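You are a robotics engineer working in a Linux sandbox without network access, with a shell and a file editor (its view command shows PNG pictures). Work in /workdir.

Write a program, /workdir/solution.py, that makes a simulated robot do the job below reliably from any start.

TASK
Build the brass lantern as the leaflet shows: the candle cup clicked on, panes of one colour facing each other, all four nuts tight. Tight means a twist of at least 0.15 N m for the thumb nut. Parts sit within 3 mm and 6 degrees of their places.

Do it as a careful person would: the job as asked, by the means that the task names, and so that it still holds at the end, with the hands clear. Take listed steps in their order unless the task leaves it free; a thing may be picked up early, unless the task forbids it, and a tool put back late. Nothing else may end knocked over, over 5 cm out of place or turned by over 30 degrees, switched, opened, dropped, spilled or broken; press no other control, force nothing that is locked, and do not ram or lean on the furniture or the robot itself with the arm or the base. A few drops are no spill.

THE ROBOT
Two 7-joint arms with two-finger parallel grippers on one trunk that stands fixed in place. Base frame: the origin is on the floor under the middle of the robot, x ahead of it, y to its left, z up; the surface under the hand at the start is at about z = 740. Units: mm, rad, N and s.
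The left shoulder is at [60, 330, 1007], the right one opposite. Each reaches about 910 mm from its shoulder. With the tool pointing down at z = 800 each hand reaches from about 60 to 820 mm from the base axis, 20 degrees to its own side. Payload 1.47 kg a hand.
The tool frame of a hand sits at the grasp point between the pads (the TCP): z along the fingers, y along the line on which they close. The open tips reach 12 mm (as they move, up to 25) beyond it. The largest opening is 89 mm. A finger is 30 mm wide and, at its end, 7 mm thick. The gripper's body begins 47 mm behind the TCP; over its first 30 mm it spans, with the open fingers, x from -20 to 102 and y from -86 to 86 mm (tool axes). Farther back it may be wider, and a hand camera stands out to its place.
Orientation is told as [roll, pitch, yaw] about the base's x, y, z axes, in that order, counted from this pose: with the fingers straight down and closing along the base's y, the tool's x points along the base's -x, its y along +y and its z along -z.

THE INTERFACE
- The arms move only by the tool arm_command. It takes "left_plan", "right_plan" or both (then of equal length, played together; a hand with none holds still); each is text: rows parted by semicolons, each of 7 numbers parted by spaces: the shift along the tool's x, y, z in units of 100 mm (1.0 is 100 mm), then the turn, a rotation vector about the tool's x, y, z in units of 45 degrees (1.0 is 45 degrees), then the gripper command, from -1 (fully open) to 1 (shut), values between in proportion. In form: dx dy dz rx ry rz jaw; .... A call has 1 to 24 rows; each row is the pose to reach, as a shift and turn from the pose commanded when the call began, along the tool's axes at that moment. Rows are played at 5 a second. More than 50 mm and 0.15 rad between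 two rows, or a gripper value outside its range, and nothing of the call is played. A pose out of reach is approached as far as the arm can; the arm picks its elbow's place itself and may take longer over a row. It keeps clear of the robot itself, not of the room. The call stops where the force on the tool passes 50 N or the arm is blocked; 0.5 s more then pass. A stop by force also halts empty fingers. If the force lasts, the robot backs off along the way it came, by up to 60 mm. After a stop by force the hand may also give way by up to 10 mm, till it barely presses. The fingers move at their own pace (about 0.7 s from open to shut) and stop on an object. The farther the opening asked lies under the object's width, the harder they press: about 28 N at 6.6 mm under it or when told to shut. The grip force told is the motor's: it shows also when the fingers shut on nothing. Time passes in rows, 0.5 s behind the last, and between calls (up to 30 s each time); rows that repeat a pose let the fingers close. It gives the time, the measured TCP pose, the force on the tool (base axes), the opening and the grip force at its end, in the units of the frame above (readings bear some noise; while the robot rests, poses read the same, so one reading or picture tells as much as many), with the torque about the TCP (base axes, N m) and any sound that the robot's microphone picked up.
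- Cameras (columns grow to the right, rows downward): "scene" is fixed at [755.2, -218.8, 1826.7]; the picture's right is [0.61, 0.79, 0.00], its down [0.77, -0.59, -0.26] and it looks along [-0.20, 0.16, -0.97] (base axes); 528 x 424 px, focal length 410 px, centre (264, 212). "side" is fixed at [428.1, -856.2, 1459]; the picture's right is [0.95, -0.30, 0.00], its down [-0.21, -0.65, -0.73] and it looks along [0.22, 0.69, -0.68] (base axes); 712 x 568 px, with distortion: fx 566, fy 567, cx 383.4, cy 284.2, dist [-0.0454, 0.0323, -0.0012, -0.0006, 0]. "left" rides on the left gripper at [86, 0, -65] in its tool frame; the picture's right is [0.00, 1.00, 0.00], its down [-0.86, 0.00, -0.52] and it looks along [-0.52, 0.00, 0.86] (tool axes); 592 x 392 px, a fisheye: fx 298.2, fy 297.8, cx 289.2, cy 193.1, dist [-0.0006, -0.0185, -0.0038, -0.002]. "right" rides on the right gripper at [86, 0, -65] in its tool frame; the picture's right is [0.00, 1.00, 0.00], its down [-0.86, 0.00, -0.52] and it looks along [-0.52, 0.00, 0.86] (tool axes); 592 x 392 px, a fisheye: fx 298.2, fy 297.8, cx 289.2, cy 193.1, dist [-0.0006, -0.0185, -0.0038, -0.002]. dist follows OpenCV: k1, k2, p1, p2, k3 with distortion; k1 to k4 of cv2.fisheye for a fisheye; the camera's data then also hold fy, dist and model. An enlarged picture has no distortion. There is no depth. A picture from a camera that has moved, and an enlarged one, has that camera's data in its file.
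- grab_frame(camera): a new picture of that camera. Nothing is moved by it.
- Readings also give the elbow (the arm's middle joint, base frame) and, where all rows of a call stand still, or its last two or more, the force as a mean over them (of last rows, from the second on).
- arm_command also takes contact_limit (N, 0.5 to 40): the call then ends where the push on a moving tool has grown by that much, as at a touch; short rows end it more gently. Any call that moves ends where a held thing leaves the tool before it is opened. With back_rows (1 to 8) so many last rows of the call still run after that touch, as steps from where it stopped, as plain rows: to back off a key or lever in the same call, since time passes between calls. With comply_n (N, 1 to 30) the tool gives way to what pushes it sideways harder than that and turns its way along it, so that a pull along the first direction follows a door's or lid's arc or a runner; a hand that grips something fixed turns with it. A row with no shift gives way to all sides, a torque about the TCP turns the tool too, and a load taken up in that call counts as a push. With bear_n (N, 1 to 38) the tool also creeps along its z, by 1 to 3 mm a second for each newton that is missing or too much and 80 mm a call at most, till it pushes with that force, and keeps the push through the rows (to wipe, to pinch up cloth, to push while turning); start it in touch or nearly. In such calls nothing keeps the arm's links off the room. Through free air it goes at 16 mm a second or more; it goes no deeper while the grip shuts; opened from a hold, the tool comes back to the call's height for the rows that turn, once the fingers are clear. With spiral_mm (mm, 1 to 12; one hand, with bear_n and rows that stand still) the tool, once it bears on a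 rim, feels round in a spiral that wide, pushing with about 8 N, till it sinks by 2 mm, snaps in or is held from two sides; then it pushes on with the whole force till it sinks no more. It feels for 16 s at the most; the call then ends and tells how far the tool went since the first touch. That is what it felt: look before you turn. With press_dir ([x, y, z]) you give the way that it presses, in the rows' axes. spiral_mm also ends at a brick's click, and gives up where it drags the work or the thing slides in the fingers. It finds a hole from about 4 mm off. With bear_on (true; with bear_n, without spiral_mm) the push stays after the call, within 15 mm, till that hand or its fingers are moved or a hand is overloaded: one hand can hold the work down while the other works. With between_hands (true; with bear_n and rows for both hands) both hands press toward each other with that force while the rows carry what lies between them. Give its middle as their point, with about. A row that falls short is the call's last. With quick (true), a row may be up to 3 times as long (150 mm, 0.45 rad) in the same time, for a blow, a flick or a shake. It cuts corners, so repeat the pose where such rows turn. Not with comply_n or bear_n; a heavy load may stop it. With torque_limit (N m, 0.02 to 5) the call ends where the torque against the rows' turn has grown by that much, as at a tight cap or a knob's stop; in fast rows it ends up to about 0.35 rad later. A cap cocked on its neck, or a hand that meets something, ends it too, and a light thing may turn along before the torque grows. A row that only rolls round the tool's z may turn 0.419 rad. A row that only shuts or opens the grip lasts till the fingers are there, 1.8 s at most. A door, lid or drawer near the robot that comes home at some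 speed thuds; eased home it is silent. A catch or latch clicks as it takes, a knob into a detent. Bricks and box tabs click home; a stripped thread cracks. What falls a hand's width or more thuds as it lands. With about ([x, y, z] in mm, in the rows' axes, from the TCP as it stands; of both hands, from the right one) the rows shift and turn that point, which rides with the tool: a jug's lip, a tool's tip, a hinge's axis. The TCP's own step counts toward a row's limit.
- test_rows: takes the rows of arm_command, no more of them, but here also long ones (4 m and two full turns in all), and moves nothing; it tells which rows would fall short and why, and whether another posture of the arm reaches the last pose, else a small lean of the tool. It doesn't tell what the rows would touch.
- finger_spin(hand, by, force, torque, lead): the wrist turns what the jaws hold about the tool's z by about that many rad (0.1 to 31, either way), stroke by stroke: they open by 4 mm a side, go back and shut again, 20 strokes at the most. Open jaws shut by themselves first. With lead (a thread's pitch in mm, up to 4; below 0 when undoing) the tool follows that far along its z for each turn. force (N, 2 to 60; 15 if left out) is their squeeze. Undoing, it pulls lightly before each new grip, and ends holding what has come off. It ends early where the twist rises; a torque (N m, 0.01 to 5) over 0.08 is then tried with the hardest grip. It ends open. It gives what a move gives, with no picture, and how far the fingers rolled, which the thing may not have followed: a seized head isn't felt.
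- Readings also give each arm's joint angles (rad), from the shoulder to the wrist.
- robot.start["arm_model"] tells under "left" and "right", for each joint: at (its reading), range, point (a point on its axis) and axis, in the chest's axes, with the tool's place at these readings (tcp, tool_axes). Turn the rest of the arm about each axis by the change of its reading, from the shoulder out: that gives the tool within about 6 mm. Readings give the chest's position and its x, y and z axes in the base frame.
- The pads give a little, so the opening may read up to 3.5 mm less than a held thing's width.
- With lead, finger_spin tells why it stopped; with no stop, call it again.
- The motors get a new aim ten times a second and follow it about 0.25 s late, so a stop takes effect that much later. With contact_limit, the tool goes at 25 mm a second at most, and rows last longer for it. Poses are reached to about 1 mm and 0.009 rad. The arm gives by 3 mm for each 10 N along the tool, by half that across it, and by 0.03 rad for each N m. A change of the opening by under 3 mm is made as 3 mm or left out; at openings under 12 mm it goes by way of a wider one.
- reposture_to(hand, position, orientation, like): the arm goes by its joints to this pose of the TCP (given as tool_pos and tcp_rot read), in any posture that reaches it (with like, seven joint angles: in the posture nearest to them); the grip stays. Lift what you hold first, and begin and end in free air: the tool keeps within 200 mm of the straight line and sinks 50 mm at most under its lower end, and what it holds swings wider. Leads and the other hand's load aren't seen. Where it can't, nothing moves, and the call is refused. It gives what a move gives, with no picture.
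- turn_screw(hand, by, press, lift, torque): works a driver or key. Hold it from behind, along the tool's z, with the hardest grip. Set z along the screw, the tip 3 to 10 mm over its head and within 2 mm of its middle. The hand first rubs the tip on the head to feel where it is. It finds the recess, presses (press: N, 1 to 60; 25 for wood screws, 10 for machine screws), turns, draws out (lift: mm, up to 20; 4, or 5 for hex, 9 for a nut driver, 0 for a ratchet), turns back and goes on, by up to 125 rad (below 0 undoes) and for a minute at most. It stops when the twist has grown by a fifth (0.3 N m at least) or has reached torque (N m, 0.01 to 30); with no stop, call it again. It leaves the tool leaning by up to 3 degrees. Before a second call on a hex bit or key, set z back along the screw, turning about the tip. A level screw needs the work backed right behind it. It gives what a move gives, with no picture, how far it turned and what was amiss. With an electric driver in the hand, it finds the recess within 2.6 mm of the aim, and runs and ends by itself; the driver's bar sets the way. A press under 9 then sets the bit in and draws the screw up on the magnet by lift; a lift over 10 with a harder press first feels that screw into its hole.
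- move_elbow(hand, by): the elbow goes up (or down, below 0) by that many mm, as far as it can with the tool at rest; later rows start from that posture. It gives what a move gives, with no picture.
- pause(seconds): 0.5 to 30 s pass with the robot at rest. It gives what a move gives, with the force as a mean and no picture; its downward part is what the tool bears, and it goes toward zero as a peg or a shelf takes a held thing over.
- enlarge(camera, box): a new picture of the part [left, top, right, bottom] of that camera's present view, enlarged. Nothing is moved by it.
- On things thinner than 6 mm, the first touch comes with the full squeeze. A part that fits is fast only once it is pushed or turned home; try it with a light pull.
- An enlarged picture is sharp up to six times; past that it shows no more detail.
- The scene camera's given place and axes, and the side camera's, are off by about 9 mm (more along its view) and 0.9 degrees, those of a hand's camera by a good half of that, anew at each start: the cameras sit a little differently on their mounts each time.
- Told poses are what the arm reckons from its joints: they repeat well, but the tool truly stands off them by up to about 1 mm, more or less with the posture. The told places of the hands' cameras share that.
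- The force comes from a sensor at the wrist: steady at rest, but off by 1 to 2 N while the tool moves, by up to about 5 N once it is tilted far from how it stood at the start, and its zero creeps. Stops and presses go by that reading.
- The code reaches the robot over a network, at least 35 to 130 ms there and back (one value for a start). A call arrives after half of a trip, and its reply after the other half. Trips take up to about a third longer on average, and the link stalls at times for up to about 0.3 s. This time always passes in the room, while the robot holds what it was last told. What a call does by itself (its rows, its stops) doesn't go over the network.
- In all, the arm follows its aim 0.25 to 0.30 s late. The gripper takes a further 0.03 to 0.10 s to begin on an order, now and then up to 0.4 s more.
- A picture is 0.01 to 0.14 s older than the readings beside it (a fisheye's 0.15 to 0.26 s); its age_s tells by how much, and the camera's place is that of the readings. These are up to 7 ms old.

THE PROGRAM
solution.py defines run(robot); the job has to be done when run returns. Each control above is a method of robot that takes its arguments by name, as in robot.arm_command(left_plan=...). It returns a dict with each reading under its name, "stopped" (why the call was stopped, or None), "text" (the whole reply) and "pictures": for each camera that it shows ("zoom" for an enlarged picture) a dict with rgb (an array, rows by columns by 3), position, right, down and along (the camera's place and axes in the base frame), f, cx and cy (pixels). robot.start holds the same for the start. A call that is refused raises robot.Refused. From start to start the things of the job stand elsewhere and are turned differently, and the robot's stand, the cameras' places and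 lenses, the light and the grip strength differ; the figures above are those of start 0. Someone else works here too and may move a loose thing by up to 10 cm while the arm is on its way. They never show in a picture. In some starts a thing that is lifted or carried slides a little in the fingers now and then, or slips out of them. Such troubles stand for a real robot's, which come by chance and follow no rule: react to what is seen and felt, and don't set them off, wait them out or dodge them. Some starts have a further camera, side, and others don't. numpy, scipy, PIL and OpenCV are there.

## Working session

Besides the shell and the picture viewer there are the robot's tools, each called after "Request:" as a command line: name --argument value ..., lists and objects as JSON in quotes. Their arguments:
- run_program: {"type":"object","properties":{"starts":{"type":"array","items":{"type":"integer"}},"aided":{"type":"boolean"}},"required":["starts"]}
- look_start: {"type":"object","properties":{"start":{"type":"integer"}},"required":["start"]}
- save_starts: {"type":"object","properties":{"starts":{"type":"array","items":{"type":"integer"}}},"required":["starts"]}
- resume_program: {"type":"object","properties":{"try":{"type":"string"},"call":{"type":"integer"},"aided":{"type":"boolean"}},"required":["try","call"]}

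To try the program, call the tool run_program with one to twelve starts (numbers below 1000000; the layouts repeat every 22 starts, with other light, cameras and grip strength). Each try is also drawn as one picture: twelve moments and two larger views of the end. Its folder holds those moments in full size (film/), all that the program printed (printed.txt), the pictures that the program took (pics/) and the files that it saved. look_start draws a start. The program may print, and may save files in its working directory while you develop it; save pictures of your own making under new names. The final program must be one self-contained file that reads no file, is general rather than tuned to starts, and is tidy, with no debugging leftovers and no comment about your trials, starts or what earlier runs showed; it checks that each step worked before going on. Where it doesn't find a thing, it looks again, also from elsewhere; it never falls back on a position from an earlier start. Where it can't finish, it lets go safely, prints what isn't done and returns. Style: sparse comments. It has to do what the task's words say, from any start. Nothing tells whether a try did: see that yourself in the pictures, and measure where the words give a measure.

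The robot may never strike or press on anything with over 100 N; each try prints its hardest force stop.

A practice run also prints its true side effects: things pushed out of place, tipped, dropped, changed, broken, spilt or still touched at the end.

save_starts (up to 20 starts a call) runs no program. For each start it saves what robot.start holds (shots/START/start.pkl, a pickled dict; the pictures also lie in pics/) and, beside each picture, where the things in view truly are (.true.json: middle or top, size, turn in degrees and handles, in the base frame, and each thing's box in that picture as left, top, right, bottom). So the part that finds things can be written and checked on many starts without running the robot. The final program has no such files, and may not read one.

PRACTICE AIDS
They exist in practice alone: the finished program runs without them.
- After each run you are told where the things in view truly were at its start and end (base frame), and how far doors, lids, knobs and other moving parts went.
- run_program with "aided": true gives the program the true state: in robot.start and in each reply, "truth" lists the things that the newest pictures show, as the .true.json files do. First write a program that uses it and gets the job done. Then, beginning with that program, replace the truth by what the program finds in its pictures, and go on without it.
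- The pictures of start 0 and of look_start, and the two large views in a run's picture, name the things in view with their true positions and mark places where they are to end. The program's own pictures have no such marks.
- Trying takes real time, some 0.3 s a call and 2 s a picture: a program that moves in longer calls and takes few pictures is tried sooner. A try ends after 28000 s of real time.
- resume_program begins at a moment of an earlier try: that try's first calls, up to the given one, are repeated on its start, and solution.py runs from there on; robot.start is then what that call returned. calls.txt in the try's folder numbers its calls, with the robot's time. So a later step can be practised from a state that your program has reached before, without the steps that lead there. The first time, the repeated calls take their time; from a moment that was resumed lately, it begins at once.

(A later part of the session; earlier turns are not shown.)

Request:
run_program --starts '[116,117,132,133,134,135,136,137]' --aided false

```text
start 116: the program ran to its end; ended at 2626 s after 875 calls; force stops 0; side effects: none; picture: runs/032_start116/film.png
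truly, at the start (base frame, mm): lantern foot middle [666.0, 116.0, 816.0], turned -161.0 degrees; short candle middle [601.0, -139.0, 779.0], turned 112.0 degrees; corner post middle [712.0, -139.0, 804.0], turned -87.0 degrees; pierced panel middle [537.0, 301.0, 767.0], turned -93.0 degrees; orange pane middle [542.0, 421.0, 785.0], turned -93.0 degrees; corner post middle [708.0, -73.0, 804.0], turned -87.0 degrees; pierced panel middle [603.0, 298.0, 767.0], turned -93.0 degrees; blue pane middle [611.0, 418.0, 785.0], turned -93.0 degrees; corner post middle [638.0, -77.0, 804.0], turned -87.0 degrees; pierced panel middle [669.0, 295.0, 767.0], turned -93.0 degrees; orange pane middle [673.0, 414.0, 785.0], turned -93.0 degrees; corner post middle [642.0, -143.0, 804.0], turned -87.0 degrees; pierced panel middle [735.0, 291.0, 767.0], turned -93.0 degrees; blue pane middle [739.0, 411.0, 785.0], turned -93.0 degrees; domed roof middle [700.0, -350.0, 786.0], turned 170.0 degrees; candle cup middle [573.0, -67.0, 762.0], turned 157.0 degrees
truly, at the end (base frame, mm): lantern foot middle [575.0, 59.0, 816.0], turned 176.0 degrees; short candle middle [575.0, 59.0, 806.0], turned 109.0 degrees; corner post middle [528.0, 112.0, 819.0], turned -4.0 degrees; pierced panel middle [578.0, 110.0, 782.0], turned -4.0 degrees; orange pane middle [524.0, 62.0, 836.0], turned 86.0 degrees; corner post middle [522.0, 12.0, 819.0], turned -94.0 degrees; pierced panel middle [524.0, 62.0, 782.0], turned -94.0 degrees; blue pane middle [577.0, 109.0, 836.0], turned 177.0 degrees; corner post middle [622.0, 6.0, 819.0], turned -93.0 degrees; pierced panel middle [571.0, 10.0, 782.0], turned -3.0 degrees; orange pane middle [625.0, 57.0, 836.0], turned 86.0 degrees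; corner post middle [628.0, 106.0, 819.0], turned -94.0 degrees; pierced panel middle [624.0, 57.0, 782.0], turned -93.0 degrees; blue pane middle [571.0, 9.0, 836.0], turned 176.0 degrees; domed roof middle [574.0, 60.0, 911.0], turned 177.0 degrees; candle cup middle [575.0, 59.0, 778.0], turned 139.0 degrees
mishap 266 564s the pane slipped out of the fingers
mishap 369 804s the pane slipped out of the fingers
mishap 396 872s the fingers missed the pane
mishap 422 942s the fingers missed the pane
mishap 462 1029s the pane had to be pushed free
mishap 488 1091s the fingers missed the pane
mishap 514 1164s the fingers missed the pane
mishap 534 1220s the pane had to be pushed free
mishap 613 1407s the roof slipped out of the fingers
mishap 655 1505s the nut slipped out of the fingers
mishap 772 2082s the nut slipped out of the fingers
The lantern is built.

start 117: the program ran to its end; ended at 1912 s after 624 calls; force stops 0; side effects: none; picture: runs/032_start117/film.png
truly, at the start (base frame, mm): lantern foot middle [732.0, -29.0, 816.0], turned -10.0 degrees; short candle middle [590.0, -169.0, 779.0], turned 54.0 degrees; corner post middle [706.0, -237.0, 804.0], turned -87.0 degrees; pierced panel middle [543.0, 214.0, 767.0], turned -95.0 degrees; orange pane middle [551.0, 334.0, 785.0], turned -95.0 degrees; corner post middle [702.0, -172.0, 804.0], turned -87.0 degrees; pierced panel middle [609.0, 209.0, 767.0], turned -95.0 degrees; blue pane middle [620.0, 328.0, 785.0], turned -95.0 degrees; corner post middle [633.0, -176.0, 804.0], turned -87.0 degrees; pierced panel middle [674.0, 203.0, 767.0], turned -95.0 degrees; orange pane middle [682.0, 323.0, 785.0], turned -95.0 degrees; corner post middle [636.0, -242.0,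 804.0], turned -87.0 degrees; pierced panel middle [740.0, 198.0, 767.0], turned -95.0 degrees; blue pane middle [748.0, 318.0, 785.0], turned -95.0 degrees; domed roof middle [680.0, -381.0, 786.0], turned -87.0 degrees; candle cup middle [527.0, -200.0, 762.0], turned -84.0 degrees
truly, at the end (base frame, mm): lantern foot middle [572.0, -5.0, 816.0], turned -40.0 degrees; short candle middle [572.0, -5.0, 806.0], turned 73.0 degrees; corner post middle [501.0, -10.0, 819.0], turned -40.0 degrees; pierced panel middle [533.0, 28.0, 782.0], turned 50.0 degrees; orange pane middle [539.0, -43.0, 836.0], turned 140.0 degrees; corner post middle [578.0, -75.0, 819.0], turned -40.0 degrees; pierced panel middle [540.0, -43.0, 782.0], turned -40.0 degrees; blue pane middle [534.0, 27.0, 836.0], turned -130.0 degrees; corner post middle [642.0, 1.0, 819.0], turned -38.0 degrees; pierced panel middle [610.0, -36.0, 782.0], turned 50.0 degrees; orange pane middle [604.0, 34.0, 836.0], turned -40.0 degrees; corner post middle [566.0, 66.0, 819.0], turned -40.0 degrees; pierced panel middle [604.0, 34.0, 782.0], turned 140.0 degrees; blue pane middle [610.0, -37.0, 836.0], turned -130.0 degrees; domed roof middle [573.0, -4.0, 911.0], turned -40.0 degrees; candle cup middle [572.0, -5.0, 778.0], turned -94.0 degrees
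mishap 318 652s the pane slipped out of the fingers
mishap 474 1109s the nut slipped out of the fingers
The lantern is built.

start 132: the program ran to its end; ended at 1743 s after 534 calls; force stops 0; side effects: none; picture: runs/032_start132/film.png
truly, at the start (base frame, mm): lantern foot middle [699.0, -69.0, 816.0], turned 142.0 degrees; short candle middle [612.0, -229.0, 779.0], turned 161.0 degrees; corner post middle [720.0, -293.0, 804.0], turned -90.0 degrees; pierced panel middle [552.0, 132.0, 767.0], turned -84.0 degrees; orange pane middle [537.0, 251.0, 785.0], turned -84.0 degrees; corner post middle [720.0, -227.0, 804.0], turned -90.0 degrees; pierced panel middle [617.0, 139.0, 767.0], turned -84.0 degrees; blue pane middle [606.0, 259.0, 785.0], turned -84.0 degrees; corner post middle [650.0, -227.0, 804.0], turned -90.0 degrees; pierced panel middle [683.0, 146.0, 767.0], turned -84.0 degrees; orange pane middle [668.0, 265.0, 785.0], turned -84.0 degrees; corner post middle [650.0, -293.0, 804.0], turned -90.0 degrees; pierced panel middle [748.0, 154.0, 767.0], turned -84.0 degrees; blue pane middle [733.0, 273.0, 785.0], turned -84.0 degrees; domed roof middle [588.0, -437.0, 786.0], turned 176.0 degrees; candle cup middle [531.0, -258.0, 762.0], turned -16.0 degrees
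truly, at the end (base frame, mm): lantern foot middle [568.0, -41.0, 816.0], turned 140.0 degrees; short candle middle [567.0, -41.0, 806.0], turned -149.0 degrees; corner post middle [497.0, -46.0, 819.0], turned -40.0 degrees; pierced panel middle [600.0, -3.0, 782.0], turned 140.0 degrees; orange pane middle [535.0, -79.0, 836.0], turned -40.0 degrees; corner post middle [574.0, -112.0, 819.0], turned -41.0 degrees; pierced panel middle [605.0, -74.0, 782.0], turned 50.0 degrees; blue pane middle [530.0, -8.0, 836.0], turned 49.0 degrees; corner post middle [638.0, -35.0, 819.0], turned -40.0 degrees; pierced panel middle [529.0, -8.0, 782.0], turned 49.0 degrees; orange pane middle [600.0, -2.0, 836.0], turned -40.0 degrees; corner post middle [562.0, 30.0, 819.0], turned -41.0 degrees; pierced panel middle [536.0, -80.0, 782.0], turned -40.0 degrees; blue pane middle [606.0, -73.0, 836.0], turned 50.0 degrees; domed roof middle [567.0, -40.0, 911.0], turned -130.0 degrees; candle cup middle [568.0, -41.0, 778.0], turned 3.0 degrees
The lantern is built.

start 133: the program ran to its end; ended at 1733 s after 518 calls; force stops 0; side effects: none; picture: runs/032_start133/film.png
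truly, at the start (base frame, mm): lantern foot middle [692.0, -4.0, 816.0], turned 44.0 degrees; short candle middle [605.0, -163.0, 779.0], turned 134.0 degrees; corner post middle [720.0, -243.0, 804.0], turned -90.0 degrees; pierced panel middle [544.0, 196.0, 767.0], turned -93.0 degrees; orange pane middle [547.0, 316.0, 785.0], turned -93.0 degrees; corner post middle [720.0, -177.0, 804.0], turned -90.0 degrees; pierced panel middle [609.0, 193.0, 767.0], turned -93.0 degrees; blue pane middle [616.0, 313.0, 785.0], turned -93.0 degrees; corner post middle [650.0, -177.0, 804.0], turned -90.0 degrees; pierced panel middle [675.0, 190.0, 767.0], turned -93.0 degrees; orange pane middle [679.0, 310.0, 785.0], turned -93.0 degrees; corner post middle [650.0, -243.0, 804.0], turned -90.0 degrees; pierced panel middle [741.0, 187.0, 767.0], turned -93.0 degrees; blue pane middle [745.0, 307.0, 785.0], turned -93.0 degrees; domed roof middle [682.0, -357.0, 786.0], turned -113.0 degrees; candle cup middle [544.0, -155.0, 762.0], turned 163.0 degrees
truly, at the end (base frame, mm): lantern foot middle [570.0, -3.0, 816.0], turned 43.0 degrees; short candle middle [570.0, -3.0, 806.0], turned 162.0 degrees; corner post middle [499.0, -1.0, 819.0], turned -47.0 degrees; pierced panel middle [536.0, 33.0, 782.0], turned -137.0 degrees; orange pane middle [533.0, -38.0, 836.0], turned 133.0 degrees; corner post middle [568.0, -74.0, 819.0], turned -49.0 degrees; pierced panel middle [534.0, -37.0, 782.0], turned -47.0 degrees; blue pane middle [536.0, 33.0, 836.0], turned -137.0 degrees; corner post middle [641.0, -6.0, 819.0], turned -47.0 degrees; pierced panel middle [604.0, -40.0, 782.0], turned 43.0 degrees; orange pane middle [606.0, 31.0, 836.0], turned 133.0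 degrees; corner post middle [573.0, 67.0, 819.0], turned -48.0 degrees; pierced panel middle [606.0, 31.0, 782.0], turned -47.0 degrees; blue pane middle [604.0, -40.0, 836.0], turned -137.0 degrees; domed roof middle [570.0, -4.0, 911.0], turned -47.0 degrees; candle cup middle [570.0, -3.0, 778.0], turned 176.0 degrees
The lantern is built.

start 134: the program ran to its end; ended at 1799 s after 553 calls; force stops 0; side effects: none; picture: runs/032_start134/film.png
truly, at the start (base frame, mm): lantern foot middle [679.0, 33.0, 816.0], turned 89.0 degrees; short candle middle [685.0, -206.0, 779.0], turned 0.0 degrees; corner post middle [720.0, -193.0, 804.0], turned -90.0 degrees; pierced panel middle [539.0, 249.0, 767.0], turned -94.0 degrees; orange pane middle [546.0, 369.0, 785.0], turned -94.0 degrees; corner post middle [720.0, -127.0, 804.0], turned -90.0 degrees; pierced panel middle [605.0, 245.0, 767.0], turned -94.0 degrees; blue pane middle [615.0, 364.0, 785.0], turned -94.0 degrees; corner post middle [650.0, -127.0, 804.0], turned -90.0 degrees; pierced panel middle [671.0, 240.0, 767.0], turned -94.0 degrees; orange pane middle [677.0, 360.0, 785.0], turned -94.0 degrees; corner post middle [650.0, -193.0, 804.0], turned -90.0 degrees; pierced panel middle [737.0, 236.0, 767.0], turned -94.0 degrees; blue pane middle [743.0, 356.0, 785.0], turned -94.0 degrees; domed roof middle [686.0, -450.0, 784.0], turned -68.0 degrees; candle cup middle [560.0, -130.0, 762.0], turned -90.0 degrees
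truly, at the end (base frame, mm): lantern foot middle [570.0, 13.0, 816.0], turned 73.0 degrees; short candle middle [570.0, 12.0, 806.0], turned 58.0 degrees; corner post middle [537.0, 75.0, 819.0], turned -19.0 degrees; pierced panel middle [584.0, 61.0, 782.0], turned -17.0 degrees; orange pane middle [523.0, 28.0, 836.0], turned 73.0 degrees; corner post middle [507.0, -21.0, 819.0], turned -18.0 degrees; pierced panel middle [522.0, 28.0, 782.0], turned -107.0 degrees; blue pane middle [585.0, 60.0, 836.0], turned 163.0 degrees; corner post middle [603.0, -50.0, 819.0], turned -107.0 degrees; pierced panel middle [555.0, -35.0, 782.0], turned -17.0 degrees; orange pane middle [618.0, -2.0, 836.0], turned 73.0 degrees; corner post middle [633.0, 46.0, 819.0], turned -16.0 degrees; pierced panel middle [618.0, -1.0, 782.0], turned -107.0 degrees; blue pane middle [555.0, -36.0, 836.0], turned 163.0 degrees; domed roof middle [570.0, 13.0, 911.0], turned -17.0 degrees; candle cup middle [570.0, 13.0, 778.0], turned -62.0 degrees
The lantern is built.

start 135: the program ran to its end; ended at 1808 s after 511 calls; force stops 0; side effects: none; picture: runs/032_start135/film.png
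truly, at the start (base frame, mm): lantern foot middle [727.0, 60.0, 816.0], turned -148.0 degrees; short candle middle [566.0, -150.0, 779.0], turned -119.0 degrees; corner post middle [720.0, -193.0, 804.0], turned -90.0 degrees; pierced panel middle [539.0, 254.0, 767.0], turned -94.0 degrees; orange pane middle [545.0, 374.0, 785.0], turned -94.0 degrees; corner post middle [720.0, -127.0, 804.0], turned -90.0 degrees; pierced panel middle [605.0, 250.0, 767.0], turned -94.0 degrees; blue pane middle [615.0, 369.0, 785.0], turned -94.0 degrees; corner post middle [650.0, -127.0, 804.0], turned -90.0 degrees; pierced panel middle [671.0, 246.0, 767.0], turned -94.0 degrees; orange pane middle [677.0, 365.0, 785.0], turned -94.0 degrees; corner post middle [650.0, -193.0, 804.0], turned -90.0 degrees; pierced panel middle [737.0, 241.0, 767.0], turned -94.0 degrees; blue pane middle [743.0, 361.0, 785.0], turned -94.0 degrees; domed roof middle [667.0, -316.0, 786.0], turned 167.0 degrees; candle cup middle [588.0, -101.0, 762.0], turned -10.0 degrees
truly, at the end (base frame, mm): lantern foot middle [567.0, 20.0, 816.0], turned -144.0 degrees; short candle middle [567.0, 20.0, 806.0], turned -99.0 degrees; corner post middle [497.0, 31.0, 819.0], turned -54.0 degrees; pierced panel middle [539.0, 61.0, 782.0], turned 36.0 degrees; orange pane middle [526.0, -10.0, 836.0], turned 125.0 degrees; corner post middle [556.0, -50.0, 819.0], turned -55.0 degrees; pierced panel middle [527.0, -10.0, 782.0], turned -54.0 degrees; blue pane middle [538.0, 61.0, 836.0], turned -144.0 degrees; corner post middle [637.0, 8.0, 819.0], turned -56.0 degrees; pierced panel middle [596.0, -21.0, 782.0], turned 36.0 degrees; orange pane middle [608.0, 49.0, 836.0], turned 126.0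 degrees; corner post middle [579.0, 90.0, 819.0], turned -54.0 degrees; pierced panel middle [608.0, 49.0, 782.0], turned -54.0 degrees; blue pane middle [596.0, -21.0, 836.0], turned -145.0 degrees; domed roof middle [567.0, 20.0, 911.0], turned -145.0 degrees; candle cup middle [567.0, 20.0, 778.0], turned -78.0 degrees
The lantern is built.

start 136: the program ran to its end; ended at 1993 s after 588 calls; force stops 0; side effects: none; picture: runs/032_start136/film.png
truly, at the start (base frame, mm): lantern foot middle [688.0, -83.0, 816.0], turned -124.0 degrees; short candle middle [572.0, -336.0, 779.0], turned -87.0 degrees; corner post middle [733.0, -332.0, 804.0], turned -87.0 degrees; pierced panel middle [543.0, 110.0, 767.0], turned -91.0 degrees; orange pane middle [544.0, 230.0, 785.0], turned -91.0 degrees; corner post middle [729.0, -266.0, 804.0], turned -87.0 degrees; pierced panel middle [609.0, 108.0, 767.0], turned -91.0 degrees; blue pane middle [614.0, 228.0, 785.0], turned -91.0 degrees; corner post middle [659.0, -270.0, 804.0], turned -87.0 degrees; pierced panel middle [675.0, 107.0, 767.0], turned -91.0 degrees; orange pane middle [676.0, 227.0, 785.0], turned -91.0 degrees; corner post middle [663.0, -336.0, 804.0], turned -87.0 degrees; pierced panel middle [741.0, 105.0, 767.0], turned -91.0 degrees; blue pane middle [742.0, 225.0, 785.0], turned -91.0 degrees; domed roof middle [713.0, -586.0, 784.0], turned 118.0 degrees; candle cup middle [569.0, -278.0, 762.0], turned -87.0 degrees
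truly, at the end (base frame, mm): lantern foot middle [565.0, -59.0, 816.0], turned -127.0 degrees; short candle middle [565.0, -59.0, 806.0], turned -49.0 degrees; corner post middle [575.0, -129.0, 819.0], turned -36.0 degrees; pierced panel middle [524.0, -29.0, 782.0], turned -126.0 degrees; orange pane middle [534.0, -99.0, 836.0], turned -37.0 degrees; corner post middle [495.0, -69.0, 819.0], turned -37.0 degrees; pierced panel middle [534.0, -99.0, 782.0], turned 143.0 degrees; blue pane middle [524.0, -29.0, 836.0], turned -126.0 degrees; corner post middle [555.0, 11.0, 819.0], turned -39.0 degrees; pierced panel middle [594.0, -19.0, 782.0], turned 143.0 degrees; orange pane middle [595.0, -18.0, 836.0], turned -37.0 degrees; corner post middle [635.0, -49.0, 819.0], turned -37.0 degrees; pierced panel middle [604.0, -89.0, 782.0], turned -127.0 degrees; blue pane middle [605.0, -88.0, 836.0], turned -127.0 degrees; domed roof middle [564.0, -59.0, 911.0], turned -127.0 degrees; candle cup middle [565.0, -59.0, 778.0], turned -93.0 degrees
mishap 257 548s the panel didn't enter its grooves
mishap 269 560s the panel didn't enter its grooves
The lantern is built.

start 137: the program ran to its end; ended at 1822 s after 519 calls; force stops 0; side effects: none; picture: runs/032_start137/film.png
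truly, at the start (base frame, mm): lantern foot middle [674.0, 10.0, 816.0], turned 15.0 degrees; short candle middle [554.0, -240.0, 779.0], turned -86.0 degrees; corner post middle [713.0, -233.0, 804.0], turned -86.0 degrees; pierced panel middle [555.0, 194.0, 767.0], turned -89.0 degrees; orange pane middle [551.0, 314.0, 785.0], turned -89.0 degrees; corner post middle [709.0, -167.0, 804.0], turned -86.0 degrees; pierced panel middle [621.0, 196.0, 767.0], turned -89.0 degrees; blue pane middle [621.0, 316.0, 785.0], turned -89.0 degrees; corner post middle [639.0, -172.0, 804.0], turned -86.0 degrees; pierced panel middle [687.0, 197.0, 767.0], turned -89.0 degrees; orange pane middle [683.0, 317.0, 785.0], turned -89.0 degrees; corner post middle [644.0, -238.0, 804.0], turned -86.0 degrees; pierced panel middle [753.0, 198.0, 767.0], turned -89.0 degrees; blue pane middle [749.0, 318.0, 785.0], turned -89.0 degrees; domed roof middle [726.0, -424.0, 786.0], turned 61.0 degrees; candle cup middle [518.0, -164.0, 762.0], turned -176.0 degrees
truly, at the end (base frame, mm): lantern foot middle [571.0, 8.0, 816.0], turned 38.0 degrees; short candle middle [571.0, 8.0, 806.0], turned -63.0 degrees; corner post middle [501.0, 18.0, 819.0], turned -53.0 degrees; pierced panel middle [541.0, 49.0, 782.0], turned 38.0 degrees; orange pane middle [531.0, -22.0, 836.0], turned -52.0 degrees; corner post middle [562.0, -62.0, 819.0], turned -53.0 degrees; pierced panel middle [532.0, -22.0, 782.0], turned -52.0 degrees; blue pane middle [541.0, 49.0, 836.0], turned 38.0 degrees; corner post middle [642.0, -1.0, 819.0], turned -52.0 degrees; pierced panel middle [602.0, -31.0, 782.0], turned 38.0 degrees; orange pane middle [611.0, 39.0, 836.0], turned -52.0 degrees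; corner post middle [580.0, 79.0, 819.0], turned -52.0 degrees; pierced panel middle [611.0, 40.0, 782.0], turned -52.0 degrees; blue pane middle [602.0, -32.0, 836.0], turned 38.0 degrees; domed roof middle [572.0, 9.0, 911.0], turned 128.0 degrees; candle cup middle [571.0, 8.0, 778.0], turned -153.0 degrees
mishap 416 1197s the fingers missed the nut
The lantern is built.
```

```bash
cd /workdir; for s in 116 117 132 133 134 135 136 137; do echo == $s; grep -c . runs/032_start$s/log.txt; grep -i "leant" runs/032_start$s/log.txt | cut -c1-200 | head -5; grep -i "twist" runs/032_start$s/log.txt | cut -c1-260 | head -12; done
```

```text
== 116
1519
  #707 1797s/2052 l finge n1 {'by': 16, 'lead': 1.0, 'torque': 0.3} -> [628.4, 107.3, 911.1] F[0.6, -0.3, -1.0] T[0.04, 0.11, 0.0] op36.4/0.1 q[0.4, 0.5, -0.0, 1.5, 0.0, 1.1, 0.9] ['fingers rolled: 6.667', 'strokes: 6', 'stopped: the twist at the wrist rose to
  #760 2061s/2369 r finge n1 {'by': 16, 'lead': 1.0, 'torque': 0.3} -> [623.9, 5.9, 914.6] F[2.7, 0.7, -1.2] T[-0.13, 0.38, 0.02] op37.6/0.0 q[0.4, 0.7, 0.1, 1.2, -0.1, 1.2, 0.4] ['fingers rolled: 6.161', 'strokes: 5', 'stopped: the twist at the wrist rose to 
  #821 2365s/2786 r finge n1 {'by': 16, 'lead': 1.0, 'torque': 0.3} -> [529.5, 111.4, 914.1] F[3.0, 1.3, -0.5] T[-0.22, 0.44, 0.0] op37.6/0.0 q[0.8, 0.7, -0.1, 1.3, 0.0, 1.2, 1.8] ['fingers rolled: 8.395', 'strokes: 5', 'stopped: the twist at the wrist rose to
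  #869 2615s/3095 r finge n1 {'by': 16, 'lead': 1.0, 'torque': 0.3} -> [522.8, 11.1, 911.6] F[3.0, 0.8, -0.6] T[-0.16, 0.44, 0.02] op37.6/0.0 q[0.4, 0.4, 0.3, 1.7, -0.1, 1.1, -0.2] ['fingers rolled: 6.318', 'strokes: 5', 'stopped: the twist at the wrist rose t
== 117
1009
  #445 1055s/1379 r finge n1 {'by': 16, 'lead': 1.0, 'torque': 0.3} -> [565.8, 66.0, 913.6] F[1.0, -0.4, 1.1] T[0.05, 0.15, 0.03] op37.6/0.1 q[0.5, 0.6, 0.3, 1.3, -0.2, 1.2, -0.3] ['fingers rolled: 6.213', 'strokes: 5', 'stopped: the twist at the wrist rose to
  #534 1413s/1792 r finge n1 {'by': 16, 'lead': 1.0, 'torque': 0.3} -> [642.8, 1.4, 911.5] F[0.9, 0.1, 1.3] T[-0.01, 0.13, 0.03] op37.6/0.0 q[0.3, 0.8, 0.3, 1.1, -0.2, 1.3, -0.8] ['fingers rolled: 6.458', 'strokes: 6', 'stopped: the twist at the wrist rose to 
  #570 1645s/2071 r finge n1 {'by': 16, 'lead': 1.0, 'torque': 0.3} -> [500.6, -10.7, 911.4] F[1.8, 0.4, 1.6] T[-0.06, 0.27, 0.03] op37.3/0.1 q[0.3, 0.3, 0.3, 1.9, -0.1, 1.0, -0.1] ['fingers rolled: 6.109', 'strokes: 6', 'stopped: the twist at the wrist rose t
  #618 1900s/2438 r finge n1 {'by': 16, 'lead': 1.0, 'torque': 0.3} -> [577.7, -74.9, 911.4] F[2.0, 1.1, 1.7] T[-0.15, 0.29, 0.02] op37.6/0.0 q[0.4, 0.4, 0.1, 1.7, -0.0, 1.1, 0.6] ['fingers rolled: 6.196', 'strokes: 6', 'stopped: the twist at the wrist rose to
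== 132
853
  #419 997s/1341 r finge n1 {'by': 16, 'lead': 1.0, 'torque': 0.3} -> [563.4, 29.4, 911.0] F[0.2, 0.0, 0.2] T[0.02, 0.04, -0.02] op36.8/0.1 q[0.6, 0.6, -0.0, 1.4, 0.0, 1.2, 1.4] ['fingers rolled: 6.981', 'strokes: 5', 'stopped: the twist at the wrist rose to t
  #455 1216s/1631 r finge n1 {'by': 16, 'lead': 1.0, 'torque': 0.3} -> [639.0, -34.7, 914.6] F[0.4, 0.0, 0.3] T[0.03, 0.06, -0.01] op36.8/0.0 q[0.4, 0.7, 0.0, 1.3, -0.0, 1.2, 0.7] ['fingers rolled: 5.899', 'strokes: 5', 'stopped: the twist at the wrist rose to
  #492 1501s/2001 r finge n1 {'by': 16, 'lead': 1.0, 'torque': 0.3} -> [497.0, -48.0, 911.7] F[0.4, -0.2, 0.1] T[0.05, 0.06, -0.01] op37.2/0.0 q[0.3, 0.2, 0.3, 2.0, -0.1, 1.0, -0.3] ['fingers rolled: 2.653', 'strokes: 5', 'stopped: the twist at the wrist rose 
  #528 1732s/2297 r finge n1 {'by': 16, 'lead': 1.0, 'torque': 0.3} -> [573.8, -111.7, 915.6] F[0.3, 0.2, 0.2] T[-0.01, 0.04, -0.01] op36.8/0.0 q[0.2, 0.3, 0.3, 1.8, -0.1, 1.0, -0.5] ['fingers rolled: 6.946', 'strokes: 6', 'stopped: the twist at the wrist rose
== 133
834
  #419 1013s/1357 r finge n1 {'by': 16, 'lead': 1.0, 'torque': 0.3} -> [571.2, 68.6, 911.0] F[0.0, -1.0, -0.2] T[0.14, 0.0, -0.01] op37.6/0.0 q[0.6, 0.7, 0.2, 1.2, -0.1, 1.2, 0.4] ['fingers rolled: 8.954', 'strokes: 8', 'stopped: the twist at the wrist rose to
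  #438 1198s/1610 r finge n1 {'by': 16, 'lead': 1.0, 'torque': 0.3} -> [640.4, -4.2, 914.7] F[-0.8, -1.7, -0.2] T[0.25, -0.13, 0.0] op38.0/0.0 q[0.5, 0.7, -0.0, 1.1, 0.0, 1.2, 1.2] ['fingers rolled: 6.528', 'strokes: 5', 'stopped: the twist at the wrist rose t
  #477 1500s/2005 r finge n1 {'by': 16, 'lead': 1.0, 'torque': 0.3} -> [498.4, -0.2, 911.1] F[-0.7, -1.2, -0.5] T[0.18, -0.12, 0.01] op37.6/0.1 q[0.5, 0.3, 0.2, 1.8, -0.1, 1.0, 0.8] ['fingers rolled: 10.332', 'strokes: 6', 'stopped: the twist at the wrist rose
  #512 1722s/2302 r finge n1 {'by': 16, 'lead': 1.0, 'torque': 0.3} -> [566.9, -73.3, 911.1] F[-0.2, -0.7, -0.6] T[0.11, -0.03, 0.01] op37.6/0.1 q[0.4, 0.4, 0.1, 1.7, -0.0, 1.0, 0.9] ['fingers rolled: 6.528', 'strokes: 5', 'stopped: the twist at the wrist rose
== 134
883
  #420 1016s/1350 l finge n1 {'by': 16, 'lead': 1.0, 'torque': 0.3} -> [632.7, 47.0, 910.9] F[-0.1, 0.0, -0.2] T[0.01, -0.03, 0.0] op37.5/0.0 q[0.3, 0.6, 0.3, 1.3, -0.2, 1.2, -0.9] ['fingers rolled: 6.493', 'strokes: 6', 'stopped: the twist at the wrist rose t
  #460 1289s/1694 r finge n1 {'by': 16, 'lead': 1.0, 'torque': 0.3} -> [604.2, -49.1, 910.8] F[0.4, 0.1, -0.5] T[-0.03, 0.08, 0.01] op37.5/0.0 q[0.2, 0.6, 0.4, 1.5, -0.2, 1.2, -1.2] ['fingers rolled: 8.936', 'strokes: 10', 'stopped: the twist at the wrist rose
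  #498 1542s/1994 r finge n1 {'by': 16, 'lead': 1.0, 'torque': 0.3} -> [536.6, 75.4, 915.7] F[0.3, 0.1, -0.6] T[-0.03, 0.08, 0.01] op37.5/0.0 q[1.2, 0.7, -0.7, 1.4, 0.5, 1.2, 1.4] ['fingers rolled: 10.524', 'strokes: 9', 'stopped: the twist at the wrist rose t
  #547 1787s/2328 r finge n1 {'by': 16, 'lead': 1.0, 'torque': 0.3} -> [507.4, -20.2, 911.1] F[0.2, -0.1, -0.7] T[0.02, 0.04, 0.01] op37.2/0.0 q[0.4, 0.3, 0.3, 1.9, -0.1, 1.0, 0.2] ['fingers rolled: 6.318', 'strokes: 5', 'stopped: the twist at the wrist rose t
== 135
816
  #404 951s/1257 r finge n1 {'by': 16, 'lead': 1.0, 'torque': 0.3} -> [579.0, 89.0, 913.3] F[0.0, 0.2, 1.2] T[-0.06, -0.01, 0.01] op38.1/0.0 q[0.7, 0.8, -0.1, 1.1, 0.1, 1.3, 1.7] ['fingers rolled: 6.667', 'strokes: 5', 'stopped: the twist at the wrist rose to 
  #429 1256s/1661 r finge n1 {'by': 16, 'lead': 1.0, 'torque': 0.22} -> [637.4, 7.6, 915.6] F[-0.3, -0.4, 1.0] T[0.04, -0.04, 0.01] op37.8/0.1 q[0.4, 0.8, 0.2, 1.1, -0.1, 1.3, 0.0] ['fingers rolled: 0.035', 'strokes: 2', 'stopped: the twist at the wrist rose t
  #465 1475s/1918 r finge n1 {'by': 16, 'lead': 1.0, 'torque': 0.3} -> [497.4, 30.6, 912.8] F[-0.3, -0.9, 0.6] T[0.1, -0.05, 0.02] op37.8/0.1 q[0.6, 0.4, 0.2, 1.7, -0.1, 1.0, 1.0] ['fingers rolled: 6.196', 'strokes: 5', 'stopped: the twist at the wrist rose to
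  #504 1794s/2361 r finge n1 {'by': 16, 'lead': 1.0, 'torque': 0.22} -> [555.9, -50.9, 913.5] F[-0.6, -0.6, 0.1] T[0.06, -0.1, 0.02] op37.8/0.0 q[0.5, 0.4, 0.0, 1.7, 0.0, 1.1, 1.5] ['fingers rolled: 0.297', 'strokes: 2', 'stopped: the twist at the wrist rose t
== 136
956
  #450 1075s/1450 r finge n1 {'by': 16, 'lead': 1.0, 'torque': 0.3} -> [554.7, 11.2, 913.8] F[0.0, -0.6, -0.4] T[0.1, 0.0, 0.0] op37.9/0.1 q[0.6, 0.5, 0.0, 1.5, 0.0, 1.1, 1.4] ['fingers rolled: 9.617', 'strokes: 9', 'stopped: the twist at the wrist rose to the
  #487 1297s/1734 r finge n1 {'by': 16, 'lead': 1.0, 'torque': 0.3} -> [636.8, -47.9, 911.4] F[0.0, -0.4, -0.4] T[0.06, -0.02, 0.01] op37.2/0.1 q[0.6, 0.6, -0.3, 1.3, 0.2, 1.2, 2.4] ['fingers rolled: 7.854', 'strokes: 5', 'stopped: the twist at the wrist rose 
  #530 1633s/2145 r finge n1 {'by': 16, 'lead': 1.0, 'torque': 0.22} -> [495.6, -69.9, 913.9] F[0.1, -0.4, -1.0] T[0.05, 0.02, 0.0] op37.7/0.0 q[0.4, 0.2, 0.1, 2.0, -0.0, 1.0, 1.5] ['fingers rolled: 0.017', 'strokes: 2', 'stopped: the twist at the wrist rose t
  #581 1978s/2647 r finge n1 {'by': 16, 'lead': 1.0, 'torque': 0.22} -> [575.9, -129.9, 915.6] F[-0.2, -0.5, -0.8] T[0.06, -0.02, 0.0] op37.7/0.0 q[0.4, 0.3, 0.0, 1.8, 0.0, 1.0, 1.3] ['fingers rolled: 0.017', 'strokes: 2', 'stopped: the twist at the wrist rose
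== 137
828
  #383 981s/1367 r finge n1 {'by': 16, 'lead': 1.0, 'torque': 0.22} -> [580.1, 78.6, 913.5] F[0.4, 0.2, 0.0] T[-0.03, 0.08, 0.0] op37.7/0.0 q[0.7, 0.7, -0.0, 1.2, 0.1, 1.3, 1.5] ['fingers rolled: 0.017', 'strokes: 2', 'stopped: the twist at the wrist rose to t
  #404 1176s/1638 r finge n1 {'by': 16, 'lead': 1.0, 'torque': 0.3} -> [642.1, -0.2, 911.9] F[0.6, -0.1, 0.2] T[0.02, 0.1, -0.01] op37.7/0.0 q[0.5, 0.8, 0.1, 1.1, -0.1, 1.2, 0.5] ['fingers rolled: 6.144', 'strokes: 6', 'stopped: the twist at the wrist rose to 
  #461 1481s/1989 r finge n1 {'by': 16, 'lead': 1.0, 'torque': 0.3} -> [501.7, 16.5, 911.1] F[0.7, 0.6, 0.2] T[-0.08, 0.1, 0.0] op36.9/0.1 q[0.4, 0.4, 0.3, 1.8, -0.1, 1.0, -0.4] ['fingers rolled: 8.273', 'strokes: 7', 'stopped: the twist at the wrist rose to t
  #512 1805s/2449 r finge n1 {'by': 16, 'lead': 1.0, 'torque': 0.22} -> [562.8, -63.4, 915.1] F[0.7, 0.3, -0.1] T[-0.03, 0.12, 0.01] op37.7/0.1 q[0.5, 0.4, -0.0, 1.7, 0.0, 1.1, 1.6] ['fingers rolled: 0.017', 'strokes: 2', 'stopped: the twist at the wrist rose 
```

View /workdir/runs/032_start116/film.png

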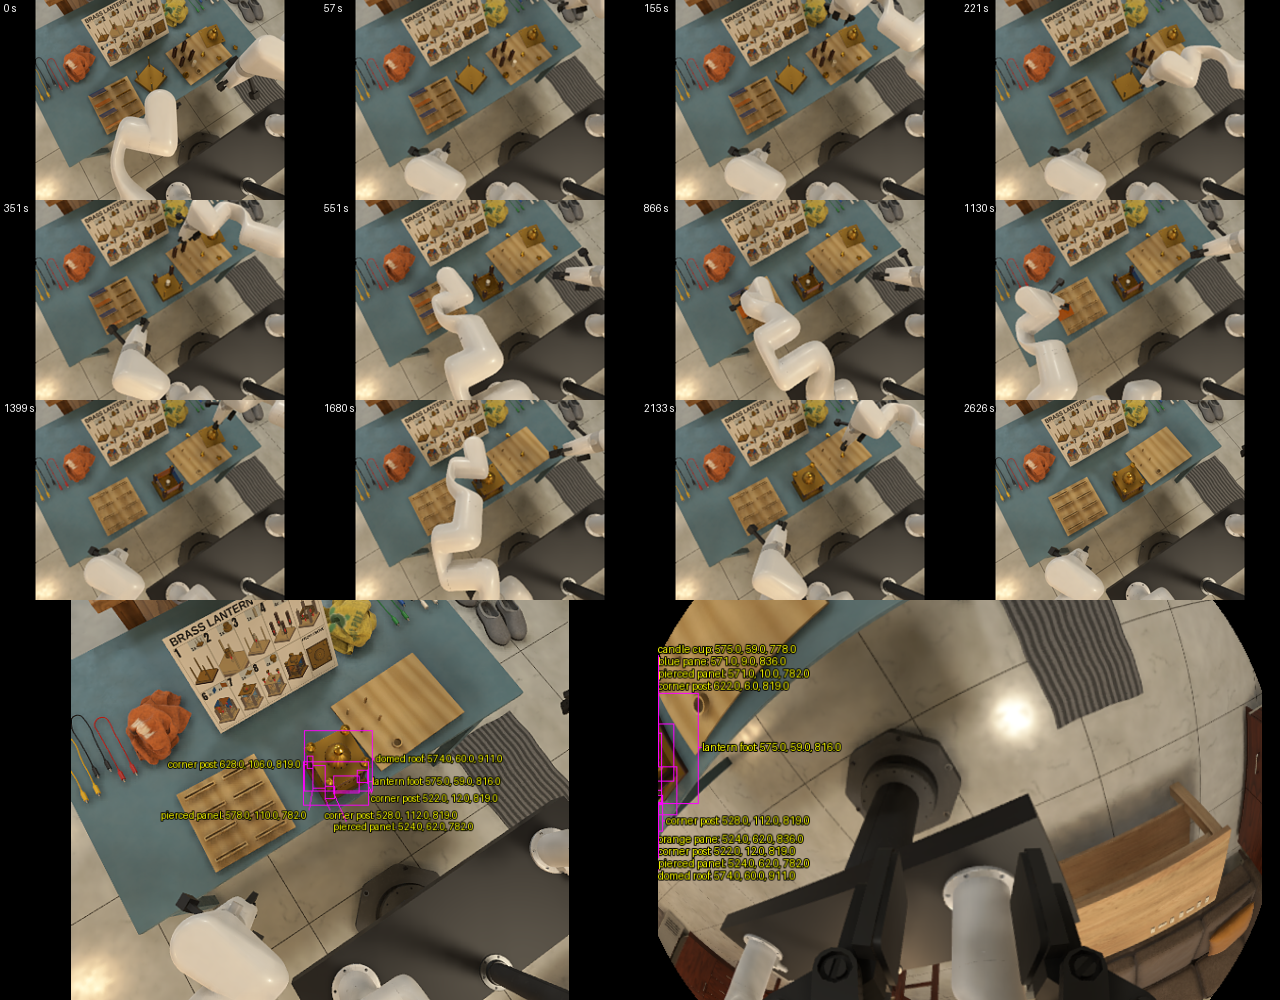

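```bash
cd /workdir; for s in 135 136; do echo == $s; grep "finge n1" runs/032_start$s/log.txt | sed -e 's/F\[.*q\[[^]]*\]//' | cut -c1-420; done
```

```text
== 135
  #402 849s/1106 r finge n1 {'by': 16, 'lead': 1.0, 'torque': 0.3} -> [579.0, 88.4, 916.8]  ['fingers rolled: 16.005', 'strokes: 7']
  #403 910s/1200 r finge n1 {'by': 16, 'lead': 1.0, 'torque': 0.3} -> [579.0, 88.9, 914.5]  ['fingers rolled: 16.005', 'strokes: 7']
  #404 951s/1257 r finge n1 {'by': 16, 'lead': 1.0, 'torque': 0.3} -> [579.0, 89.0, 913.3]  ['fingers rolled: 6.667', 'strokes: 5', 'stopped: the twist at the wrist rose to the torque asked for']
  #425 1041s/1378 r finge n1 {'by': 16, 'lead': 1.0, 'torque': 0.3} -> [638.3, 8.4, 916.1]  ['fingers rolled: 16.005', 'strokes: 7']
  #426 1101s/1458 r finge n1 {'by': 16, 'lead': 1.0, 'torque': 0.3} -> [637.6, 8.1, 915.4]  ['fingers rolled: 16.005', 'strokes: 7']
  #427 1168s/1548 r finge n1 {'by': 16, 'lead': 1.0, 'torque': 0.3} -> [637.9, 7.4, 915.4]  ['fingers rolled: 15.01', 'strokes: 8']
  #428 1236s/1635 r finge n1 {'by': 16, 'lead': 1.0, 'torque': 0.3} -> [637.4, 7.8, 915.4]  ['fingers rolled: 15.708', 'strokes: 6']
  #429 1256s/1661 r finge n1 {'by': 16, 'lead': 1.0, 'torque': 0.22} -> [637.4, 7.6, 915.6]  ['fingers rolled: 0.035', 'strokes: 2', 'stopped: the twist at the wrist rose to the torque asked for']
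  #462 1377s/1795 r finge n1 {'by': 16, 'lead': 1.0, 'torque': 0.3} -> [498.3, 30.7, 914.3]  ['fingers rolled: 16.005', 'strokes: 7']
  #463 1437s/1868 r finge n1 {'by': 16, 'lead': 1.0, 'torque': 0.3} -> [497.7, 30.5, 910.9]  ['fingers rolled: 16.005', 'strokes: 7']
  #465 1475s/1918 r finge n1 {'by': 16, 'lead': 1.0, 'torque': 0.3} -> [497.4, 30.6, 912.8]  ['fingers rolled: 6.196', 'strokes: 5', 'stopped: the twist at the wrist rose to the torque asked for']
  #498 1590s/2048 r finge n1 {'by': 16, 'lead': 1.0, 'torque': 0.3} -> [556.3, -50.4, 914.9]  ['fingers rolled: 16.005', 'strokes: 7']
  #499 1650s/2127 r finge n1 {'by': 16, 'lead': 1.0, 'torque': 0.3} -> [556.7, -50.6, 911.4]  ['fingers rolled: 16.005', 'strokes: 7']
  #501 1714s/2219 r finge n1 {'by': 16, 'lead': 1.0, 'torque': 0.3} -> [556.5, -49.8, 909.9]  ['fingers rolled: 11.292', 'strokes: 8']
  #503 1781s/2334 r finge n1 {'by': 16, 'lead': 1.0, 'torque': 0.3} -> [555.9, -50.8, 913.4]  ['fingers rolled: 8.273', 'strokes: 8']
  #504 1794s/2361 r finge n1 {'by': 16, 'lead': 1.0, 'torque': 0.22} -> [555.9, -50.9, 913.5]  ['fingers rolled: 0.297', 'strokes: 2', 'stopped: the twist at the wrist rose to the torque asked for']
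== 136
  #447 907s/1196 r finge n1 {'by': 16, 'lead': 1.0, 'torque': 0.3} -> [555.9, 10.1, 917.2]  ['fingers rolled: 16.005', 'strokes: 7']
  #448 967s/1296 r finge n1 {'by': 16, 'lead': 1.0, 'torque': 0.3} -> [555.3, 9.6, 915.2]  ['fingers rolled: 16.005', 'strokes: 7']
  #449 1005s/1357 r finge n1 {'by': 16, 'lead': 1.0, 'torque': 0.3} -> [555.5, 9.7, 913.8]  ['fingers rolled: 6.266', 'strokes: 5', 'stopped: it turns too hard, or the strokes slip, at about 0.29 N m']
  #450 1075s/1450 r finge n1 {'by': 16, 'lead': 1.0, 'torque': 0.3} -> [554.7, 11.2, 913.8]  ['fingers rolled: 9.617', 'strokes: 9', 'stopped: the twist at the wrist rose to the torque asked for']
  #485 1197s/1598 r finge n1 {'by': 16, 'lead': 1.0, 'torque': 0.3} -> [636.0, -48.8, 915.9]  ['fingers rolled: 16.005', 'strokes: 7']
  #486 1258s/1680 r finge n1 {'by': 16, 'lead': 1.0, 'torque': 0.3} -> [636.5, -48.6, 913.0]  ['fingers rolled: 16.005', 'strokes: 7']
  #487 1297s/1734 r finge n1 {'by': 16, 'lead': 1.0, 'torque': 0.3} -> [636.8, -47.9, 911.4]  ['fingers rolled: 7.854', 'strokes: 5', 'stopped: the twist at the wrist rose to the torque asked for']
  #524 1428s/1874 r finge n1 {'by': 16, 'lead': 1.0, 'torque': 0.3} -> [496.9, -69.9, 915.7]  ['fingers rolled: 16.005', 'strokes: 7']
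  #525 1488s/1952 r finge n1 {'by': 16, 'lead': 1.0, 'torque': 0.3} -> [496.2, -69.8, 912.6]  ['fingers rolled: 16.005', 'strokes: 7']
  #526 1551s/2037 r finge n1 {'by': 16, 'lead': 1.0, 'torque': 0.3} -> [495.0, -69.2, 910.1]  ['fingers rolled: 9.861', 'strokes: 8']
  #528 1620s/2127 r finge n1 {'by': 16, 'lead': 1.0, 'torque': 0.3} -> [495.7, -69.8, 909.7]  ['fingers rolled: 16.005', 'strokes: 6']
  #530 1633s/2145 r finge n1 {'by': 16, 'lead': 1.0, 'torque': 0.22} -> [495.6, -69.9, 913.9]  ['fingers rolled: 0.017', 'strokes: 2', 'stopped: the twist at the wrist rose to the torque asked for']
  #576 1775s/2323 r finge n1 {'by': 16, 'lead': 1.0, 'torque': 0.3} -> [576.5, -129.1, 917.5]  ['fingers rolled: 16.005', 'strokes: 7']
  #577 1836s/2433 r finge n1 {'by': 16, 'lead': 1.0, 'torque': 0.3} -> [576.4, -129.8, 915.9]  ['fingers rolled: 16.005', 'strokes: 7']
  #578 1900s/2537 r finge n1 {'by': 16, 'lead': 1.0, 'torque': 0.3} -> [576.3, -130.0, 914.3]  ['fingers rolled: 11.17', 'strokes: 8']
  #579 1965s/2627 r finge n1 {'by': 16, 'lead': 1.0, 'torque': 0.3} -> [575.8, -129.7, 911.2]  ['fingers rolled: 13.107', 'strokes: 6']
  #581 1978s/2647 r finge n1 {'by': 16, 'lead': 1.0, 'torque': 0.22} -> [575.9, -129.9, 915.6]  ['fingers rolled: 0.017', 'strokes: 2', 'stopped: the twist at the wrist rose to the torque asked for']
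```

```bash
cd /workdir; awk 'length>125 {print FILENAME": "FNR": "length}' src/*.py; python3 -m pyflakes solution.py 2>/dev/null | head; cat src/*.py > /tmp/final.py; python3 -m pyflakes /tmp/final.py 2>&1 | head; grep -n "open(\|import os\|pickle\|truth\|print(" /tmp/final.py; grep -n "#" /tmp/final.py | wc -l; cat dev/t71.py | head -40
```

```text
src/e_hand.py: 96: 130
src/e_hand.py: 208: 128
src/f_find.py: 224: 135
src/f_find.py: 327: 126
src/g_plan.py: 15: 131
src/h_job.py: 66: 127
src/h_job.py: 84: 132
src/h_job.py: 140: 127
src/h_job.py: 188: 126
src/h_job.py: 408: 126
src/h_job.py: 582: 127
src/h_job.py: 604: 129
src/h_job.py: 654: 127
src/h_job.py: 835: 133
python3.13: No module named pyflakes
2348:            print(f"Gave up: {trouble}.")
2350:    print(f"Not fitted: {', '.join(left)}." if left else "The lantern is built.")
19
import re,ast,os,numpy as np
for run in sorted(os.listdir('runs')):
    if not re.match('02[3-9]_|031',run) or not os.path.exists(f'runs/{run}/log.txt'): continue
    calls=[]; pend=[]
    for l in open(f'runs/{run}/log.txt'):
        m=re.match(r'\s+#(\d+) \S+ (\w) arm_c.*?-> (\[.*?\]) F(\[.*?\])',l)
        if m: calls.append((int(m[1]),np.array(ast.literal_eval(m[3])),np.array(ast.literal_eval(m[4])),'contact_limit' in l))
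        m=re.match(r"\s+!! lower the (\w+) didn't go in",l)
        if m:
            free=next(c for c in calls[::-1] if not c[3]); pend.append((m[1],calls[-1][0],calls[-1][1],calls[-1][2]-free[2]))
        if 'slipped' in l or 'STEP' in l: pend=[]
        if l.startswith('  lower ->'):
            for k,n,p,F in pend:
                d=(calls[-1][1]-p)[:2]; c=d@F[:2]/np.linalg.norm(d)/max(np.linalg.norm(F[:2]),1e-3)
                print(run,n,k,'F',np.round(F,1),'need',np.round(d,1),'cos %.2f'%c)
            pend=[]
```

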